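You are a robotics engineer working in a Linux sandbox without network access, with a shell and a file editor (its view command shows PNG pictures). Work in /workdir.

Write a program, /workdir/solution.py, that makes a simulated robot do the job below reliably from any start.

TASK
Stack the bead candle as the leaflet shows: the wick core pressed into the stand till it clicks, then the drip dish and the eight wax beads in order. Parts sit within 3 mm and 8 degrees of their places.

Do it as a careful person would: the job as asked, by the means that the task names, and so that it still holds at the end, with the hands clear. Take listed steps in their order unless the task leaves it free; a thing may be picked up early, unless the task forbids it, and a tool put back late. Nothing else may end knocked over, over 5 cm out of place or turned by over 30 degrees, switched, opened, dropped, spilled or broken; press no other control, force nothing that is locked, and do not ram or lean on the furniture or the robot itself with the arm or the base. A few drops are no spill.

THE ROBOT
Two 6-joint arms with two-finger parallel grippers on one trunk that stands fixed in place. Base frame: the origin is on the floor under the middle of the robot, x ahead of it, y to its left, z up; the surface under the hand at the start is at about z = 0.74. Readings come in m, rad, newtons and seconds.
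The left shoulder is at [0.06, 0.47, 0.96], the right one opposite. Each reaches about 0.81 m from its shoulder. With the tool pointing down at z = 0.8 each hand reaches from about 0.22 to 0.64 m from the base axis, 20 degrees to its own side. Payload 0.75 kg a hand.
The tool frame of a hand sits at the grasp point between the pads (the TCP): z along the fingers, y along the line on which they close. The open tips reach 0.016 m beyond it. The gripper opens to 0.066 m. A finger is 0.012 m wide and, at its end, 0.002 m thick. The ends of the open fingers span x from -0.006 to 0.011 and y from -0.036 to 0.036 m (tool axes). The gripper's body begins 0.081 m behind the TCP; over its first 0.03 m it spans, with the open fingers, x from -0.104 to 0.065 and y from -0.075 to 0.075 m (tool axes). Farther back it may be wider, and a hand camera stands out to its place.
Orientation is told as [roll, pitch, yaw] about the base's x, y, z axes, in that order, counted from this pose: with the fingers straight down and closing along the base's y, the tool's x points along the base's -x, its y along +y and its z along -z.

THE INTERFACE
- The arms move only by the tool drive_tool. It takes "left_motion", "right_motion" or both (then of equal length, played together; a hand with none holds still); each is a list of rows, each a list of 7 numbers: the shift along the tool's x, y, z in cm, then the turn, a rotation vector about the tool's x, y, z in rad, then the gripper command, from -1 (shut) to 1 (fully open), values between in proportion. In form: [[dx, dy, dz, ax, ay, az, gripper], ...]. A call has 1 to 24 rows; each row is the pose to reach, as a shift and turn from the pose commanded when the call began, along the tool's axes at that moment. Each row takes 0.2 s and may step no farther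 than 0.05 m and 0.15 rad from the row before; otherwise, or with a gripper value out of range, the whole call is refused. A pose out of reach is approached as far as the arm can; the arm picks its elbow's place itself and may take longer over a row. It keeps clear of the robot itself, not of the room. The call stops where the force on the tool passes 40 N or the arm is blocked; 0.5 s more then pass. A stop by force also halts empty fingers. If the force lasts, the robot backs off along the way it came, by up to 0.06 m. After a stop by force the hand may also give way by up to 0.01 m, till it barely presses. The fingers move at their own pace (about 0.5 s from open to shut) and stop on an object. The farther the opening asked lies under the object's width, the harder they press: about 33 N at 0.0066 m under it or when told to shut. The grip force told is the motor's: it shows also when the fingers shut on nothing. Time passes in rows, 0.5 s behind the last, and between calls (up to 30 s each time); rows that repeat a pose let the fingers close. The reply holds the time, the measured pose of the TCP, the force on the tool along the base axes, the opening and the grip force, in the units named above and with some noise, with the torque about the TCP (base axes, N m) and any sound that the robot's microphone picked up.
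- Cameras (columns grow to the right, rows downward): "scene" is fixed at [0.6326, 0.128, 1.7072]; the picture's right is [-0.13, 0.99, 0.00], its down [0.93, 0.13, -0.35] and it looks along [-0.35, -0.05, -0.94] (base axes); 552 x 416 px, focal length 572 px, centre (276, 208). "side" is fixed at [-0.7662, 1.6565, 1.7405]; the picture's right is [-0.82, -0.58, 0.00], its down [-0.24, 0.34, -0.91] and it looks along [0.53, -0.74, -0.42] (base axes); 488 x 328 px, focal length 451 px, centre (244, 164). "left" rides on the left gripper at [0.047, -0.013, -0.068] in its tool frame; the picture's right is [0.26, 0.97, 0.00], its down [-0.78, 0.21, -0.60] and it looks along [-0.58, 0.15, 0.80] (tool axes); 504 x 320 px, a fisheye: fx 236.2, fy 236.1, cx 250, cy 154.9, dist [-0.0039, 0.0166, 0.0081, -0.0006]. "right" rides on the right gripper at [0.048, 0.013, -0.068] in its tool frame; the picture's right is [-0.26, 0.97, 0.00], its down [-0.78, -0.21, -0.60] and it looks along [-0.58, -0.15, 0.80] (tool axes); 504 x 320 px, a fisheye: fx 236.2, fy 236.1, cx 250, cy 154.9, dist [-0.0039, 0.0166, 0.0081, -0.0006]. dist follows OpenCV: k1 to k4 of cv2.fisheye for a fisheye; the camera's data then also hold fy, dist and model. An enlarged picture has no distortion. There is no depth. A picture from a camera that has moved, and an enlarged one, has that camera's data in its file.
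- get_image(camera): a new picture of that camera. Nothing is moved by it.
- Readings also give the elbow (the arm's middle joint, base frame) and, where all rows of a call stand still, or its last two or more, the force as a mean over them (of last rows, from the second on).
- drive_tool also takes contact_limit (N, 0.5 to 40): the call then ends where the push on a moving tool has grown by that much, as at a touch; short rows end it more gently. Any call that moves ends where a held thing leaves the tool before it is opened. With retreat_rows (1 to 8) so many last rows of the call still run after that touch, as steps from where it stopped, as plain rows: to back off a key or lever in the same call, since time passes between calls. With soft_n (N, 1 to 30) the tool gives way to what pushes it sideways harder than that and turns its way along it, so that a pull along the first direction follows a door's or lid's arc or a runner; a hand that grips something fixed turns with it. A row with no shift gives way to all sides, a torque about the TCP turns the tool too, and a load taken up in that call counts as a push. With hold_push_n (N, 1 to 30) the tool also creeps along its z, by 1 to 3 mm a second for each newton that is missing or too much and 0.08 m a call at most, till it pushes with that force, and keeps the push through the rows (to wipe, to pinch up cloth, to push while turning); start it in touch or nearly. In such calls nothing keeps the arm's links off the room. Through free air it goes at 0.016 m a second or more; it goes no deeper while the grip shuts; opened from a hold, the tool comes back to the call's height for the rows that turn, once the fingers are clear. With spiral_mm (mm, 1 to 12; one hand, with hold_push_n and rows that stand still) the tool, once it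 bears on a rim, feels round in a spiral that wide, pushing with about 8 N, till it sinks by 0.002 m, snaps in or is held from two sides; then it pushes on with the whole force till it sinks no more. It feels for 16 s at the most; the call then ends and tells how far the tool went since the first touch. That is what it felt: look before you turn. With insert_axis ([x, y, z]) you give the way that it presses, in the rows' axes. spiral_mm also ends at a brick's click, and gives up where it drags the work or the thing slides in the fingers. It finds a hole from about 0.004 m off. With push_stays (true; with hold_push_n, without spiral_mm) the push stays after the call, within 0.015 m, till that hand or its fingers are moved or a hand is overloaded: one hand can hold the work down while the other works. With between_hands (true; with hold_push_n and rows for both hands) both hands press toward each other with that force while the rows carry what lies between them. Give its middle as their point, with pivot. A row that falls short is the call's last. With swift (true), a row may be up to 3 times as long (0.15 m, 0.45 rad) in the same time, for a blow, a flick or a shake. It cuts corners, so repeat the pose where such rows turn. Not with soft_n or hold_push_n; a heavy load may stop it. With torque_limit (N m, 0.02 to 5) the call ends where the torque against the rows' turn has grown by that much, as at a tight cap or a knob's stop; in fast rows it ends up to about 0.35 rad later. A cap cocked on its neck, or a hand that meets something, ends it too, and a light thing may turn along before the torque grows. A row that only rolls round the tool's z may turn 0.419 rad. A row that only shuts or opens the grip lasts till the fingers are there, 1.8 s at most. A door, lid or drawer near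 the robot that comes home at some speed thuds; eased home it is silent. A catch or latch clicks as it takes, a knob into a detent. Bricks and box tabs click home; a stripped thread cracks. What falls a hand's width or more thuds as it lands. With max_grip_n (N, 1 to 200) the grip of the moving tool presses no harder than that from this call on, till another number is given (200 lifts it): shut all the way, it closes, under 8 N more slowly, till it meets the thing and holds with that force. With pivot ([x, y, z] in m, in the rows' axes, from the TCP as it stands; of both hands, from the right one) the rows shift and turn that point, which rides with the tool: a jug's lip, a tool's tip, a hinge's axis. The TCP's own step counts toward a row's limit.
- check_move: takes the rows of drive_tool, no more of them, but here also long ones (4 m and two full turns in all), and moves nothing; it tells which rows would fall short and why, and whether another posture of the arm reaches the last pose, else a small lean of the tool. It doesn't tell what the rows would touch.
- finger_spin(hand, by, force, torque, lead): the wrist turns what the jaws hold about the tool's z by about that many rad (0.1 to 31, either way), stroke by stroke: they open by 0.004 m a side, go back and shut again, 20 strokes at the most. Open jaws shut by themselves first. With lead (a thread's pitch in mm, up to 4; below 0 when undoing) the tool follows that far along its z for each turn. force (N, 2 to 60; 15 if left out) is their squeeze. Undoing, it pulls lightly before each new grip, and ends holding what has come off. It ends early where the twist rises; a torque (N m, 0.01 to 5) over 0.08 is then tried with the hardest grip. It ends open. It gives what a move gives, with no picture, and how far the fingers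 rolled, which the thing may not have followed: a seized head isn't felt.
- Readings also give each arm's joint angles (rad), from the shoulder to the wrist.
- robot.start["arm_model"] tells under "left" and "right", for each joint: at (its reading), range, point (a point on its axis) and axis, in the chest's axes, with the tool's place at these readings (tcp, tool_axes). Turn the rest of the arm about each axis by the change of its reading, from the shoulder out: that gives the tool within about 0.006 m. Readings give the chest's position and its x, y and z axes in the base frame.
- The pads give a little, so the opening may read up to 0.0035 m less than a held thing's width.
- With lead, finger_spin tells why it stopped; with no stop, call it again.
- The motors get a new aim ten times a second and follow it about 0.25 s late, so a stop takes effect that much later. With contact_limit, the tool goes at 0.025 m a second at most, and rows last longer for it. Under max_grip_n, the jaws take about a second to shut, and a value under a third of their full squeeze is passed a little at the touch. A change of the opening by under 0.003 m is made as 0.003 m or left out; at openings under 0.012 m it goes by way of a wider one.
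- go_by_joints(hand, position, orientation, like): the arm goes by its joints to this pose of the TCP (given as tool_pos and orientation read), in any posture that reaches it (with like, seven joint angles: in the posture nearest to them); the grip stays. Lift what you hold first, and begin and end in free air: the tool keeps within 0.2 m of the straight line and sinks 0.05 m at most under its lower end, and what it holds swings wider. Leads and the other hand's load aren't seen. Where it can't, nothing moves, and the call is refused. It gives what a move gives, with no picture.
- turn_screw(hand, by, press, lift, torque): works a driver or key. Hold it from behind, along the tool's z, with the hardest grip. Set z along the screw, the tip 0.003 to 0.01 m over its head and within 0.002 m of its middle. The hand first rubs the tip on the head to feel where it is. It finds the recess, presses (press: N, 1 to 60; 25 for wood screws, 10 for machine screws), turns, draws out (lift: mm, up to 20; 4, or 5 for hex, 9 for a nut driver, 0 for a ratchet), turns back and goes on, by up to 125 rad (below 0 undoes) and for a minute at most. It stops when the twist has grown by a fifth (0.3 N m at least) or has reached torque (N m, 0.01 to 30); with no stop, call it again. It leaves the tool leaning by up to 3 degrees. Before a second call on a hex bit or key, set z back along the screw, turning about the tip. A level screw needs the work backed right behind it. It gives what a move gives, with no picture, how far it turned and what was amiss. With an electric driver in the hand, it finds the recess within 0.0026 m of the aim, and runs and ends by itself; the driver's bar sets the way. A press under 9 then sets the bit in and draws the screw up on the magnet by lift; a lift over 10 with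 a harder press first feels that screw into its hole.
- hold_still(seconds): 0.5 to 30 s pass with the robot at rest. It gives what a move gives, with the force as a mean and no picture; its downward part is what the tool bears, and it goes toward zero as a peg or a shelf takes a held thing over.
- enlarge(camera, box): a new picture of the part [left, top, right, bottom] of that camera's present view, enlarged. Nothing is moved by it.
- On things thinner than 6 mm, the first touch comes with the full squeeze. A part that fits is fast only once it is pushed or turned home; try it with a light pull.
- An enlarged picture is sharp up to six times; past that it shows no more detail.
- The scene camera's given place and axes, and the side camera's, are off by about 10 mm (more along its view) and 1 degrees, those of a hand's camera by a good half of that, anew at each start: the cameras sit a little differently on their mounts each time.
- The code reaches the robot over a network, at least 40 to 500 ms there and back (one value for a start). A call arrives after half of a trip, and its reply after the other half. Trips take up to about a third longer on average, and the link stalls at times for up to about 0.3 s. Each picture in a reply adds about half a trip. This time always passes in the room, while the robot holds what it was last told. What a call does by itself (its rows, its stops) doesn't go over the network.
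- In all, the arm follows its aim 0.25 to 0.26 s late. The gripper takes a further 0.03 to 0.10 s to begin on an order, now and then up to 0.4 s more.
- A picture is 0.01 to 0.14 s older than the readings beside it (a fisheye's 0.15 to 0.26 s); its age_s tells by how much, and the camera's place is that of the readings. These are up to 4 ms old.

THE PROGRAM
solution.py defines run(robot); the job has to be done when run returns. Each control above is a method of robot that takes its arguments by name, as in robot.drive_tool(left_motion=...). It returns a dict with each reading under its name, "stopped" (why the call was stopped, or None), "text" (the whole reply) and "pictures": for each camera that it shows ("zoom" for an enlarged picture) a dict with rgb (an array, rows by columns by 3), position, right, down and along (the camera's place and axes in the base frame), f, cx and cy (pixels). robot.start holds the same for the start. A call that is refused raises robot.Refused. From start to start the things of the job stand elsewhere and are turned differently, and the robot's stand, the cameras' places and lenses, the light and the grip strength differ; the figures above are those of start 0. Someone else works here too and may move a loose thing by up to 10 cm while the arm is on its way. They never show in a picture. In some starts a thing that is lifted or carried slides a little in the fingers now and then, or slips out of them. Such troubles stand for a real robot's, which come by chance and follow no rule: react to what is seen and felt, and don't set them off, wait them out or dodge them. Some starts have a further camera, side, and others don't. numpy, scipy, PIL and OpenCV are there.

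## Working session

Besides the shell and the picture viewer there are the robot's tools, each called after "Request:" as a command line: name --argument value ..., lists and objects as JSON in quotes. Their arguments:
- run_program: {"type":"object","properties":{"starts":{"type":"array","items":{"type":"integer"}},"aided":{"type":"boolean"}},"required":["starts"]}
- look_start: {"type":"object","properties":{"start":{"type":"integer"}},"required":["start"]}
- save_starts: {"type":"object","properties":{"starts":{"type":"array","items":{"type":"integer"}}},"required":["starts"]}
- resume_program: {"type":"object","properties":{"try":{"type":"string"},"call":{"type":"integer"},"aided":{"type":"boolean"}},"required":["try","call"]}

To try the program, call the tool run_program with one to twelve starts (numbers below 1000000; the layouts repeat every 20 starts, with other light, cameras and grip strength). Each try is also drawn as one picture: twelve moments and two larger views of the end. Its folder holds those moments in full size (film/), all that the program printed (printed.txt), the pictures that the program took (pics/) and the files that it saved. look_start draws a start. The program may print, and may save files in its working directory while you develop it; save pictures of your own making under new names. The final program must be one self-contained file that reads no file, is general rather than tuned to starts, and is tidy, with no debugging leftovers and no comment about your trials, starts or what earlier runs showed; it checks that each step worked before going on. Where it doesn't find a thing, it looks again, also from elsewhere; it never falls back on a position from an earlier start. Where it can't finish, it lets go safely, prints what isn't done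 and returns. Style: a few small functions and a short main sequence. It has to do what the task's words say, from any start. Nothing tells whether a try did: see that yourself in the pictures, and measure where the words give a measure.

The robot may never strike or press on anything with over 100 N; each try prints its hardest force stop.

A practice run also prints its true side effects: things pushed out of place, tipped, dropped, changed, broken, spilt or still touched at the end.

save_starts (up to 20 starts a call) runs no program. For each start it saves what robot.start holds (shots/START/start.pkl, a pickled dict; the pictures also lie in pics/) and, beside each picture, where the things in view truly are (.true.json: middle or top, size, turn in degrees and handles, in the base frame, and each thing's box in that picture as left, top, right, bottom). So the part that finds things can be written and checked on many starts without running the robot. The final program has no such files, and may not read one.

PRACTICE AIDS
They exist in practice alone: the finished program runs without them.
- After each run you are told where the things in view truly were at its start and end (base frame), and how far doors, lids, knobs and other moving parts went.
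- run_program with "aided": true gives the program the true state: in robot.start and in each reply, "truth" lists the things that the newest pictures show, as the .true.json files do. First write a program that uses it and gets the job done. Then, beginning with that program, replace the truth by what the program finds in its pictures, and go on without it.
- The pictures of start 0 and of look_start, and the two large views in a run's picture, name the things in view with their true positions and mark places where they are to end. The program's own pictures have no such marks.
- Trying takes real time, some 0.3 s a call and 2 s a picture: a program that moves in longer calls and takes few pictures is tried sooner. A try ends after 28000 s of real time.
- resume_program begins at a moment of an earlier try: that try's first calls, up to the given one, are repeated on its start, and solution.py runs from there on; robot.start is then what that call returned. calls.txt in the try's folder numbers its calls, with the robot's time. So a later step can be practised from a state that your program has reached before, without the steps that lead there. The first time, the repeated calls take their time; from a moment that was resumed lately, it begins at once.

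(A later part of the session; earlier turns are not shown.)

```bash
cd /workdir && for s in 1010 1011 1018 1019; do echo == $s; cat runs/028_start$s/printed.txt; ls runs/028_start$s/film | head -20; ls runs/028_start$s/pics | wc -l; ls runs/028_start$s/pics | tail -6; grep -n -i -E "left the tool|thud|click" runs/028_start$s/calls.txt | head; done; head -20 runs/028_start1010/calls.txt
```

```text
== 1010
Trouble: the core missed its hole
Trouble: stopped in row 6 (left hand): the held thing left the tool; the commanded pose is now the measured one
00_0s.png
01_45s.png
02_92s.png
03_130s.png
04_214s.png
05_318s.png
06_476s.png
07_608s.png
08_707s.png
09_796s.png
10_956s.png
11_1112s.png
370
915_zoom.json
915_zoom.png
917_zoom.json
917_zoom.png
929_zoom.json
929_zoom.png
== 1011
Trouble: stopped in row 5 (right hand): the held thing left the tool; the commanded pose is now the measured one
00_0s.png
01_44s.png
02_78s.png
03_126s.png
04_188s.png
05_247s.png
06_358s.png
07_454s.png
08_534s.png
09_656s.png
10_735s.png
11_879s.png
304
783_zoom.json
783_zoom.png
785_zoom.json
785_zoom.png
795_zoom.json
795_zoom.png
== 1018
Trouble: the left arm fell short
00_0s.png
01_43s.png
02_76s.png
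03_120s.png
04_185s.png
05_280s.png
06_375s.png
07_470s.png
08_562s.png
09_678s.png
10_783s.png
11_909s.png
326
846_zoom.json
846_zoom.png
848_zoom.json
848_zoom.png
859_zoom.json
859_zoom.png
== 1019
Trouble: the fingers did not get round the flat
00_0s.png
01_42s.png
02_78s.png
03_122s.png
04_171s.png
05_250s.png
06_326s.png
07_447s.png
08_526s.png
09_595s.png
10_666s.png
11_792s.png
300
763_zoom.json
763_zoom.png
765_zoom.json
765_zoom.png
775_zoom.json
775_zoom.png
1 4.7 s drive_tool
2 5.7 s go_by_joints
3 9.2 s drive_tool
4 10.2 s go_by_joints
5 10.5 s get_image
6 11.4 s enlarge
7 15.2 s drive_tool
8 16.1 s drive_tool
9 16.4 s enlarge
10 17.7 s drive_tool
11 18.0 s enlarge
12 19.2 s drive_tool
13 20.1 s drive_tool
14 20.4 s enlarge
15 22.7 s drive_tool
16 23.8 s drive_tool
17 24.8 s drive_tool
18 25.1 s enlarge
19 26.6 s drive_tool
20 29.9 s drive_tool
```

```bash
cd /workdir && sed -n 1,560p solution.py
```

```text
"""Stack the bead candle: press the wick core into the stand, then thread the dish and the eight beads.

The scene camera tells roughly where things lie. Each grasp and each insertion is then steered by the
hand's own camera, by fitting the known outline of a part to an enlarged picture.
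"""
from collections import namedtuple
from contextlib import suppress
from itertools import product

import cv2
import numpy as np
from scipy import ndimage
from scipy.optimize import least_squares
from scipy.spatial.transform import Rotation

MM = 0.001
DEG = np.pi / 180
UP = np.array([0.0, 0.0, 1.0])
TABLE = 0.74
ORDER = ["dish", "fluted", "flat", "round", "six-sided", "drum", "flower", "cone", "small"]


class Trouble(Exception):
    """A step did not work."""


# ---------------------------------------------------------------- geometry

def unit(vector):
    return vector / (np.linalg.norm(vector, axis=-1, keepdims=True) + 1e-12)


def turn(vector):
    return Rotation.from_rotvec(vector).as_matrix()


def turn_vector(matrix):
    return Rotation.from_matrix(matrix).as_rotvec()


def angle_between(a, b):
    return np.arccos(np.clip(unit(a) @ unit(b), -1, 1))


def level_distance(a, b):
    return np.linalg.norm((a - b)[..., :2], axis=-1)


def swing(a, b):
    """The smallest turn that takes direction a to direction b."""
    return turn(unit(np.cross(a, b)) * angle_between(a, b))


def attitude(heading, lean):
    """Tool axes with the fingers leaning from straight down toward a compass heading."""
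    return turn(heading * UP) @ turn([0, -lean, 0]) @ np.diag([-1.0, 1.0, -1.0])


class Pose(namedtuple("Pose", "place axes")):
    @property
    def axis(self):
        return self.axes[:, 2]

    def carry(self, points):
        return self.place + points @ self.axes.T

    def shifted(self, shift):
        return Pose(self.place + shift, self.axes)

    def along(self, distance):
        return self.shifted(self.axis * distance)

    def at_height(self, height):
        return self.shifted((height - self.place[2]) * UP)

    def turned(self, matrix, pivot):
        return Pose(pivot, matrix) @ self.shifted(-pivot)

    def inverse(self):
        return Pose(-self.place @ self.axes, self.axes.T)

    def __matmul__(self, other):
        return Pose(self.carry(other.place), self.axes @ other.axes)


# ---------------------------------------------------------------- shapes

class Shape:
    """A turned part: a closed (radius, height) profile in mm, with lobes or flats round it.

    Its origin is the middle of its foot. Only edges at heights within span are looked for.
    """

    def __init__(self, profile, lobes=0, depth=0.0, span=(0, 200)):
        corners = np.array(profile, float) * MM
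        self.radius, self.height = corners.max(0)
        self.widest_at = corners[corners[:, 0] > self.radius - 0.5 * MM, 1].mean()
        self.lobes, self.depth = lobes, depth
        solid = cv2.fillPoly(np.zeros((1000, 300), np.uint8), [np.int32(np.round(corners * 5000))], 1)
        self.solid = cv2.erode(solid, np.ones((3, 3)), borderValue=0)
        rings = np.vstack([np.linspace(a, b, int(np.linalg.norm(b - a) / (2.5 * MM)) + 2)[:-1]
                           for a, b in zip(corners, np.roll(corners, -1, 0))])
        angle = np.linspace(0, 2 * np.pi, 97)[:-1]
        radius = rings[:, :1] * self.waist(angle)
        self.mesh = np.dstack([radius * np.cos(angle), radius * np.sin(angle), rings[:, 1:] + 0 * angle])
        self.steps = [np.roll(self.mesh, -1, axis) - self.mesh for axis in (0, 1)]
        self.normals = unit(np.cross(self.steps[1] + np.roll(self.steps[1], -1, 0), self.steps[0]))
        self.sharp = (self.normals * np.roll(self.normals, 1, 0)).sum(2) < 0.86
        self.wanted = abs(self.mesh[..., 2] / MM - np.mean(span)) <= np.ptp(span) / 2 + 0.01
        self.points = self.mesh[:, ::8][self.wanted[:, ::8]]
        self.middle = self.points.mean(0)

    def lowest(self, pose):
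        return pose.carry(self.points)[:, 2].min()

    def waist(self, angle):
        if self.lobes == 6:
            return np.cos(np.pi / 6) / np.cos(angle % (np.pi / 3) - np.pi / 6)
        return 1 - self.depth * (1 - np.cos(self.lobes * angle)) / 2

    def edges(self, eye):
        """Middles and spans of the creases and outlines that are seen from eye."""
        facing = (self.normals * (eye - self.mesh)).sum(2) > 0
        below, beside = np.roll(facing, 1, 0), np.roll(facing, 1, 1)
        chosen = [self.wanted & (facing != beside), self.wanted & ((facing != below) | (self.sharp & facing))]
        spans = np.vstack([step[mask] for step, mask in zip(self.steps, chosen)])
        points = np.vstack([self.mesh[mask] for mask in chosen]) + spans / 2
        seen = ~self.hides(points, eye)
        return points[seen], spans[seen]

    def hides(self, points, eye):
        way = points[:, None] + unit(eye - points)[:, None] * np.geomspace(MM, 0.1, 40)[:, None]
        x, y, z = way.transpose(2, 0, 1) * 5000
        radius = np.hypot(x, y) / self.waist(np.arctan2(y, x))
        return self.solid[np.clip(z + 0.5, 0, 999).astype(int), np.clip(radius + 0.5, 1, 299).astype(int)].any(1)


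class Fingers:
    """The ends of the two fingers, as wedges; the origin is midway between their tips."""
    lobes = 0

    def __init__(self, opening):
        rims = ((0, 4.95, (0.1, 2.1), 0), (-3.3, 16.2, (4.1, 19.7), -40))
        wedge = np.array([(x + half * s, y, z) for x, half, ys, z in rims for y in ys for s in (-1, 1)]) * MM
        self.wedges = [(wedge + [0, opening / 2, 0]) * [1, side, 1] for side in (-1, 1)]
        self.points = np.vstack([wedge[:4] for wedge in self.wedges] + [[0, 0, -0.04]])
        self.middle = np.zeros(3)

    def edges(self, eye):
        lines = []
        for wedge in self.wedges:
            rays = wedge - eye
            hull = cv2.convexHull(np.float32(rays[:, :2] / rays[:, 2:]), returnPoints=False).ravel()
            lines += [np.linspace(wedge[i], wedge[j], 31) for i, j in zip(hull, np.roll(hull, 1)) if min(i, j) < 4]
        spans = np.diff(lines, axis=1)
        return (np.array(lines)[:, 1:] - spans / 2).reshape(-1, 3), spans.reshape(-1, 3)


def bead(outside, lobes=0, depth=0.0):
    height = outside[-1][1]
    bore, mouth = np.array([5.35, 7.5]) / (np.cos(np.pi / 6) if lobes == 6 else 1)
    return Shape([(bore, 2), (mouth, 0), *outside, (mouth, height), (bore, height - 2)], lobes, depth)


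def bevelled(radius, height, bevel):
    return [(radius - bevel, 0), (radius, bevel), (radius, height - bevel), (radius - bevel, height)]


CORE_LENGTH = 152 * MM
TAPER = [(5, 136.8), (2, 144), (1, 144), (1, 152), (0, 152)]
CORE_PROFILE = [(0, 0), (3.8, 0), (5, 2), *TAPER]
CORE_FOOT = Shape(CORE_PROFILE, span=(0, 30))
CORE_TIP = Shape(CORE_PROFILE, span=(110, 152))
STAND_PROFILE = [(0, 0), (55, 0), (55, 11), (17, 15.4), (12, 34), (7.7, 34), (5.2, 31.3), (5.2, 16), (0, 16)]
STAND = Shape(STAND_PROFILE)
SHAPES = {
    "stand": Shape(STAND_PROFILE, span=(0, 11)),
    "core": Shape([(0, 0), (12.2, 0), (12.2, 22), (5, 22), *TAPER], span=(0, 70)),  # in its holder
    "fallen core": Shape(CORE_PROFILE),
    "dish": Shape([(6, 0), (28.6, 0), (29, 11), (27.3, 11), (27.5, 2.7), (6, 2.7)]),
    "fluted": bead(bevelled(25.5, 16, 2), 16, 0.034),
    "flat": bead([(21.5, 0), (23, 0.9), (23, 9.1), (21.5, 10)]),
    "round": bead([(10, 0), (14.2, 1.4), (16, 2.8), (18.5, 5.5), (19.6, 8.2), (20, 11),
                   (19.6, 13.8), (18.4, 16.5), (15.9, 19.2), (14, 20.6), (10, 22)]),
    "six-sided": bead(bevelled(26, 14, 1.5), 6),
    "drum": bead(bevelled(17, 14, 2.5)),
    "flower": bead(bevelled(22, 10, 1), 8, 0.077),
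    "cone": bead([(19.2, 0), (20, 1), (20, 7.2), (17, 12.9), (12.5, 18)]),
    "small": bead(bevelled(14, 12, 2)),
}


# ---------------------------------------------------------------- fitting shapes to pictures

class View:
    """A picture and the pose of the camera that took it."""

    def __init__(self, picture, camera):
        self.rgb, self.camera, self.fisheye = picture["rgb"], camera, "dist" in picture
        self.f, self.centre = picture["f"], np.array([picture["cx"], picture["cy"]]) - 0.5
        self.size = np.array(self.rgb.shape[1::-1])
        log = np.log(self.rgb.astype(np.float32) + 12)
        self.tones = cv2.GaussianBlur(2 * log - 1.4 * log.mean(2, keepdims=True), (0, 0), 1.2)

    def pixels(self, points):
        local = (points - self.camera.place) @ self.camera.axes
        if self.fisheye:
            return self.centre + self.f * unit(local[..., :2]) * np.arccos(unit(local)[..., 2:])
        return self.centre + self.f * local[..., :2] / np.maximum(local[..., 2:], MM)

    def outline(self, shape, pose):
        """Points on the shape's edges, with their pixels, normals and lengths in the picture."""
        points, spans = shape.edges(pose.inverse().carry(self.camera.place))
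        along = self.pixels(pose.carry(points + spans / 2)) - self.pixels(pose.carry(points - spans / 2))
        points = pose.carry(points)
        return points, self.pixels(points), unit(along)[:, ::-1] * [1, -1], np.linalg.norm(along, axis=1)


def sample(image, pixels):
    return cv2.remap(image, pixels.astype(np.float32), None, cv2.INTER_LINEAR, borderMode=cv2.BORDER_REPLICATE)


def slide(view, shape, poses, slack, shrink=3):
    """Each pose slid across the picture, by up to slack, to where its edges match; best first."""
    small = cv2.resize(view.tones, None, fx=1 / shrink, fy=1 / shrink, interpolation=cv2.INTER_AREA)
    slope = (cv2.Scharr(small, -1, 1, 0) + 1j * cv2.Scharr(small, -1, 0, 1)) / 32
    field = (slope ** 2).sum(2) / ((abs(slope) ** 2).sum(2) + 0.03 ** 2)
    field = cv2.GaussianBlur(np.dstack([field.real, field.imag]).astype(np.float32), (0, 0), 0.8)
    found = []
    for pose in poses:
        points, pixels, normals, lengths = view.outline(shape, pose)
        metres = shrink * ((points.mean(0) - view.camera.place) @ view.camera.axis) / view.f
        reach = int(slack / metres) + 1
        cells = np.round((pixels + 0.5) / shrink - 0.5).astype(int)
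        near = ((cells > -reach) & (cells < view.size / shrink + reach)).all(1)
        if not near.any():
            continue
        low = cells[near].min(0)
        size = cells[near].max(0) - low + 1
        votes = (lengths * (normals @ [1, 1j]) ** 2)[near] / lengths[near].sum()
        stencil = np.zeros((size[1], size[0], 2), np.float32)
        np.add.at(stencil, tuple((cells[near] - low).T[::-1]), np.c_[votes.real, votes.imag])
        window = cv2.warpAffine(field, np.c_[np.eye(2), reach - low], (size + 2 * reach).tolist())
        _, score, _, spot = cv2.minMaxLoc(cv2.matchTemplate(window, stencil, cv2.TM_CCORR))
        found.append((score, pose.shifted(view.camera.axes[:, :2] @ (np.array(spot) - reach) * metres)))
    return [pose for _, pose in sorted(found, key=lambda entry: -entry[0])]


def edge_gaps(image, pixels, normals, width):
    """How far along each normal the likeliest edge lies, and how clear it is (0 to 1)."""
    offsets = np.arange(-int(2 * width) - 2, int(2 * width) + 3)
    spots = pixels[:, None] + offsets[:, None] * normals[:, None]
    aside = 2 * normals[:, None, ::-1] * [1, -1]
    strips = [sample(image, spots + k * aside) for k in (-1, 0, 1)]
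    across = np.linalg.norm(np.gradient(sum(strips) / 3, axis=1), axis=2)
    along = np.linalg.norm(strips[2] - strips[0], axis=2)[:, 1:-1] / 4
    before, here, after = across[:, :-2], across[:, 1:-1], across[:, 2:]
    gaps = offsets[1:-1] + np.clip(0.5 * (after - before) / np.maximum(2 * here - before - after, 1e-9), -1, 1)
    clear = (here >= before) * (here > after) * here / (here + 3 * along + 0.012) * np.exp(-0.5 * (gaps / width) ** 2)
    best = np.arange(len(pixels)), clear.argmax(1)
    return gaps[best], clear[best]


def refine(view, shape, pose, stiffness):
    """Pull the shape's edges onto the picture's; stiffness resists turning. Gives the match (0 to 1) and the pose."""
    first = pose.axes
    prior = np.repeat([1e5, stiffness], 3)
    for width in (6, 5, 4, 3, 2.5, 2, 1.5, 1.5, 1.5):
        points, pixels, normals, lengths = view.outline(shape, pose)
        lengths = lengths * ((pixels > 3) & (pixels < view.size - 4)).all(1)
        gaps, clear = edge_gaps(view.tones, pixels, normals, width)
        middle = points.mean(0)
        moves = [*np.eye(3), *(np.cross(axis, points - middle) for axis in np.eye(3))]
        rates = np.array([((view.pixels(points + 1e-5 * move) - pixels) * normals).sum(1) * 1e5 for move in moves])
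        weighted = rates * lengths * clear
        pull = prior * np.r_[0, 0, 0, turn_vector(first @ pose.axes.T)]
        step = np.linalg.solve(weighted @ rates.T + np.diag(prior), weighted @ gaps + pull)
        pose = pose.turned(turn(step[3:]), middle).shifted(step[:3])
    return (clear @ lengths) / (lengths.sum() + 20), pose


def fit(view, shape, guesses, slack, stiffness=100.0):
    """The match and pose of the shape in the view, within about slack of one of the guesses."""
    ray = guesses[0].carry(shape.middle) - view.camera.place
    steps = int(min(slack, 0.025) / np.linalg.norm(ray) / 0.03 + 0.3)
    spins = np.arange(0, 360 / shape.lobes, 11.5) * DEG if shape.lobes else [0]
    poses = [Pose(guess.place + ray * 0.03 * step, guess.axes @ turn(spin * UP))
             for guess in guesses for step in range(-steps, steps + 1) for spin in spins]
    fits = [refine(view, shape, pose, stiffness) for pose in slide(view, shape, poses, slack)[:5]]
    return max(fits, key=lambda entry: entry[0], default=(0.0, guesses[0]))


# ---------------------------------------------------------------- finding things by colour

CELL = 2 * MM
GRID = np.dstack(np.meshgrid(np.arange(0.16, 0.68, CELL), np.arange(-0.6, 0.66, CELL), [TABLE], indexing="ij"))
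PATCH = np.dstack(np.mgrid[-36:37, -36:37]) @ [CELL, 1j * CELL]
TO_TINTS = np.array([[1, 0, 0.117], [-1, 1, 0.117], [0, -1, 0.117]])
# From gleam to shade, against the table's wood: log red over green, log green over blue, lightness.
TINTS = {
    "table": [(-0.02, -0.04, 0.035), (0.1, 0.12, -0.09)],
    "stand": [(-0.12, -0.21, -0.23), (-0.12, -0.22, -0.5)],
    "core": [(-0.09, -0.13, 0.08), (-0.05, -0.05, -0.05)],
    "fallen core": [(-0.22, -0.32, 0.15), (-0.18, -0.22, 0.12)],
    "dish": [(-0.2, -0.28, 0.15), (-0.07, 0.4, 0.06), (0.05, 0.7, -0.13), (0.27, 1.0, -0.38)],
    "fluted": [(-0.45, -0.25, 0.05), (-1.0, -0.28, -0.1)],
    "flat": [(0.22, 0.1, 0.02), (0.45, 0.8, -0.14)],
    "round": [(-0.16, -0.15, 0.12), (-0.09, -0.08, 0.035)],
    "six-sided": [(0.05, -0.55, 0.05), (0.22, -0.85, -0.1)],
    "drum": [(0.05, -0.15, -0.05), (0.33, 0.13, -0.32)],
    "flower": [(-0.25, -0.5, 0.0), (-0.6, -0.9, -0.18)],
    "cone": [(0.2, -0.42, 0.07), (0.55, -0.55, -0.035)],
    "small": [(-0.08, 0.2, 0.08), (0.03, 0.9, -0.09)],
}


def ring(inner, outer):
    """A filter that takes the mean over a ring."""
    inside = (abs(PATCH) >= inner) & (abs(PATCH) < outer)
    return inside / inside.sum()


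def strip(heading, aside):
    """A filter that takes the mean over a strip as long as the core."""
    inside = abs((PATCH * np.exp(-1j * heading)).imag - aside) < 4 * MM
    return inside / inside.sum()


def lying(place, heading):
    """The pose of a core that lies with its middle at place."""
    return Pose(place, attitude(heading, 90 * DEG)).along(-CORE_LENGTH / 2)


class Chart:
    """A picture laid flat on the table."""

    def __init__(self, view):
        self.view = view
        tints = np.float32(np.log(view.rgb + 8.0) @ TO_TINTS)
        middle = self.lay(tints, 0)[(abs(GRID - [0.4, 0.1, TABLE]) < [0.12, 0.4, 1]).all(2)]
        wood = middle[middle[:, 2] > np.percentile(middle[:, 2], 90) - 0.1]
        self.tints = tints - np.median(wood, axis=0)
        misses = {name: np.min([self.miss(*np.float32(pair)) for pair in zip(shades, shades[1:])], axis=0)
                  for name, shades in TINTS.items()}
        least = np.min(list(misses.values()), axis=0)
        self.likeness = {name: np.exp((0.8 * least - miss) / 0.12 ** 2) for name, miss in misses.items()}

    def miss(self, gleam, shade):
        """For each pixel, the squared distance of its tint from a range of tints."""
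        tints, span = self.tints - gleam, shade - gleam
        return ((tints - np.clip(tints @ span / (span @ span), 0, 1)[..., None] * span) ** 2).sum(2)

    def lay(self, image, height):
        return cv2.remap(image, np.float32(self.view.pixels(GRID + height * UP)), None, cv2.INTER_LINEAR)

    def guesses(self, name):
        """Poses on the table that the thing may have, the likeliest first."""
        likeness, radius = self.likeness[name], SHAPES[name].radius
        flat, around = self.lay(likeness, 15 * MM), ring(radius, radius + 12 * MM)
        if name == "fallen core":
            headings = np.arange(0, 180, 4) * DEG
            strips = ([cv2.filter2D(flat, -1, strip(heading, aside)) for aside in (0, -0.012, 0.012)] for heading in headings)
            ridges = np.dstack([middle - np.maximum(*sides) for middle, *sides in strips])
            return [lying(GRID[cell], headings[ridges[cell].argmax()]) for cell in self.peaks(ridges.max(2), around)]
        if name == "core":
            shaft = np.mean([self.lay(likeness, height * MM) for height in range(35, 150, 10)], axis=0)
            score = cv2.filter2D(shaft, -1, ring(0, 4 * MM) - ring(8 * MM, 16 * MM))
        else:
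            score = cv2.filter2D(flat, -1, ring(max(5 * MM, radius - 24 * MM), radius) - around)
        return [Pose(GRID[cell], np.eye(3)) for cell in self.peaks(score, around)]

    def peaks(self, score, around):
        """The cells with the best scores, of those that have bare table around them."""
        score = score * (0.15 + cv2.filter2D(self.lay(self.likeness["table"], 15 * MM), -1, around))
        peaks = (score == ndimage.maximum_filter(score, 21)) & (score > 0.05)
        return sorted(zip(*peaks.nonzero()), key=lambda cell: -score[cell])[:4]


# ---------------------------------------------------------------- a camera

# Matches that are enough: for a thing known to be there, one that is sought, a bead on edge, and a rod of unknown place.
FAIR, SURE, WARY, STRICT = 0.38, 0.48, 0.57, 0.65
WAYS = np.array([turn(heading * DEG * UP)[0] for heading in range(0, 360, 15)])
TILTS = [turn(tilt * DEG * way) for tilt in (20, 40) for way in WAYS[::3]]
ON_EDGE = [turn(tilt * DEG * way) for tilt in (65, 90) for way in WAYS[::2]]
SWIVELS = [turn((about + by) * DEG * UP) for about in (0, 180) for by in range(-6, 7, 2)]
SWAYS = [turn(np.multiply(by, DEG)) for by in product((-6, 0, 6), (-6, 0, 6), (-6, -3, 0, 3, 6))]


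def camera_pose(picture):
    axes = np.array([picture["right"], picture["down"], picture["along"]], float).T
    return Pose(np.array(picture["position"], float), turn(turn_vector(axes)))


class Camera:
    def __init__(self, robot, name):
        self.robot, self.name = robot, name
        self.lens = robot.start["pictures"][name]
        self.eye = camera_pose(self.lens)
        self.offset = np.zeros(3)  # from where the scene camera sees a thing to where this one does
        self.mistaken = []  # names and places of sightings that a closer look did not bear out

    def viewpoint(self):
        return self.eye

    def chart(self):
        viewpoint = self.viewpoint()
        return Chart(View(self.robot.get_image(camera=self.name)["pictures"][self.name], viewpoint))

    def enlarge(self, points, slack):
        """A new, enlarged view of the points, with slack round them; None if they are out of sight."""
        whole = View(self.lens, self.viewpoint())
        pixels = whole.pixels(points)
        margin = whole.f * slack / np.linalg.norm(points.mean(0) - whole.camera.place) + 3
        middle, half = (pixels.min(0) + pixels.max(0)) / 2, np.maximum(np.ptp(pixels, axis=0) / 2 + margin, 34)
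        low, high = np.clip(middle - half, 0, whole.size), np.clip(middle + half, 0, whole.size)
        if (high - low).min() < 20:
            return None
        reply = self.robot.enlarge(camera=self.name, box=[int(side) for side in (*low, *high)])
        return View(reply["pictures"]["zoom"], whole.camera)

    def look(self, shape, guess, slack, stiffness=100.0, turns=(), needed=FAIR):
        """The pose of the shape near the guess, or None. In doubt, the guess is also tried in the given turns."""
        view = self.enlarge(guess.carry(shape.points), slack)
        if not view:
            return None
        match, pose = fit(view, shape, [guess], slack, stiffness)
        if turns and (needed > FAIR or match < SURE):
            rival = fit(view, shape, [guess.turned(by, guess.carry(shape.middle)) for by in turns], slack, stiffness)
            if rival[0] > match + 0.04:
                match, pose = rival
        return pose if match > needed else None

    def find_near(self, name, guess, expected=True):
        """The pose of a thing on the table near the guess, or None. What only looks like it fits at a wrong distance."""
        shape = SHAPES[name]
        guess = guess.shifted((TABLE + (name != "stand") * 7 * MM + self.offset[2] - shape.lowest(guess)) * UP)
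        if name in ORDER:
            pose = self.look(shape, guess, 0.025, 100.0, TILTS, SURE) or self.look(shape, guess, 0.035, 100.0, ON_EDGE, WARY)
        elif name == "fallen core":
            pose = self.look(shape, guess, 0.025, 1e3, SWIVELS, SURE if expected else STRICT)
        else:
            pose = self.look(shape, guess, 0.025, 1e4, (), SURE)
        if not pose:
            return None
        ray = pose.carry(shape.middle) - self.eye.place
        stretch = (shape.lowest(guess) - shape.lowest(pose)) / ray[2]
        if abs(stretch) > 0.06 + 0.02 / np.linalg.norm(ray):
            return None
        return pose.shifted(ray * stretch) if self.name == "scene" else pose

    def find(self, name, chart):
        """The pose of a thing anywhere on the chart, or None."""
        for guess in chart.guesses(name):
            pose = self.find_near(name, guess, expected=False)
            if pose and not any(name == other and level_distance(pose.place, place) < 0.02 for other, place in self.mistaken):
                return pose
        return None


# ---------------------------------------------------------------- a hand

WIDE = 0.066
ARM = 0.606  # from the shoulder to the wrist, when stretched
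TCP, TIPS = np.array([0.0, 0.0, 0.2]), np.array([0.006, 0.0, 0.216])  # from the wrist, in the tool's axes
CRUISE = 0.955

# The wrist's place about the shoulder, and the tool's angles. With no tilt the fingers lie in the arm's plane,
# and the wrist can pass through its straight position without spinning.
Polar = namedtuple("Polar", "bearing radius height lean tilt roll")
PARK = Polar(0.0, 0.16, 1.235, 0.2, 0.0, 0.0)


class Hand(Camera):
    """One arm with its camera. Its pose is that of the point between the fingertips, with the tool's axes."""

    def __init__(self, robot, name):
        super().__init__(robot, name)
        self.shoulder = np.add(robot.start["arm_model"][name]["point"][1], robot.start["chest position"])
        self.reply = robot.start
        self.errors = np.zeros(3)  # of the wrist's readings: bend, twist of the forearm, roll
        self.mount = self.pose.inverse() @ self.eye
        self.command = self.measured
        self.opening = WIDE
        self.held = None  # the pose of the held part, in the hand's frame
        self.taken_at = None
        self.tried = []  # the part and lean of each grasp so far
        self.parked = self.fingers_found = self.clicked = False

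    # ---- kinematics

    def reading(self, name):
        return np.array(self.reply[f"{self.name}_{name}"], float)

    @property
    def measured(self):
        axes = Rotation.from_euler("xyz", self.reading("orientation")).as_matrix() @ attitude(0, 0)
        return self.to_polar(Pose(self.reading("tool_pos") - axes @ TCP, axes))

    @property
    def pose(self):
        return self.pose_at(self.measured)

    def bearing(self, place):
        return np.arctan2(*(place - self.shoulder)[1::-1])

    def stretch(self, polar):
        return np.hypot(polar.radius, polar.height - self.shoulder[2]) / ARM

    def to_polar(self, wrist):
        bearing = self.bearing(wrist.place)
        angles = Rotation.from_matrix(attitude(bearing, 0).T @ wrist.axes).as_euler("YXZ") * [-1, 1, 1]
        return Polar(bearing, level_distance(wrist.place, self.shoulder), wrist.place[2], *angles)

    def wrist_at(self, polar):
        bearing, radius, height, lean, *angles = polar
        return Pose(self.shoulder * [1, 1, 0] + turn(bearing * UP) @ [radius, 0, height],
                    attitude(bearing, lean) @ Rotation.from_euler("XZ", angles).as_matrix())

    def forearm(self, wrist):
        arm = wrist - self.shoulder
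        return attitude(self.bearing(wrist), angle_between(arm, -UP) - np.arccos(min(np.linalg.norm(arm) / ARM, 1)))

    def pose_at(self, polar):
        """Where the hand truly is when its readings are these."""
        wrist, axes = self.wrist_at(polar)
        axes = turn(self.forearm(wrist)[:, 1:] @ self.errors[:2]) @ axes @ turn(self.errors[2] * UP)
        return Pose(wrist + axes @ TIPS, axes)

    def polar_for(self, pose):
        """The readings at which the hand truly has this pose."""
        wrist = pose.carry(-TIPS)
        axes = turn(-self.forearm(wrist)[:, 1:] @ self.errors[:2]) @ pose.axes @ turn(-self.errors[2] * UP)
        return self.to_polar(Pose(wrist, axes))

    def wrist_angles(self, polar):
        """The wrist's twist, bend and roll."""
        wrist, axes = self.wrist_at(polar)
        turned = self.forearm(wrist).T @ axes
        return np.arctan2(turned[1, 2], turned[0, 2]), angle_between(turned[2], UP), np.arctan2(turned[2, 1], -turned[2, 0])

    def target(self, goal):
        """The readings to steer for: a tilt that is slight, or would spin a nearly straight wrist, is left out."""
        polar = self.polar_for(goal)
        if abs(polar.tilt) < 2.5 * DEG or self.wrist_angles(polar)[1] < 10 * DEG:
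            for _ in range(3):
                polar = polar._replace(tilt=0)
                out, aside, up = (goal.place - self.pose_at(polar).place) @ turn(polar.bearing * UP)
                polar = Polar(*np.add(polar, [aside / level_distance(goal.place, self.shoulder), out, up, 0, 0, 0]))
        return polar

    def in_plane(self, pose, pivot):
        """The pose turned about the vertical till the tool has no tilt."""
        for _ in range(4):
            polar = self.polar_for(pose)
            if polar.lean > 15 * DEG:
                share = polar.radius / level_distance(pivot, self.shoulder)
                pose = pose.turned(turn(share * polar.tilt / np.sin(polar.lean) * UP), pivot)
        return pose
```

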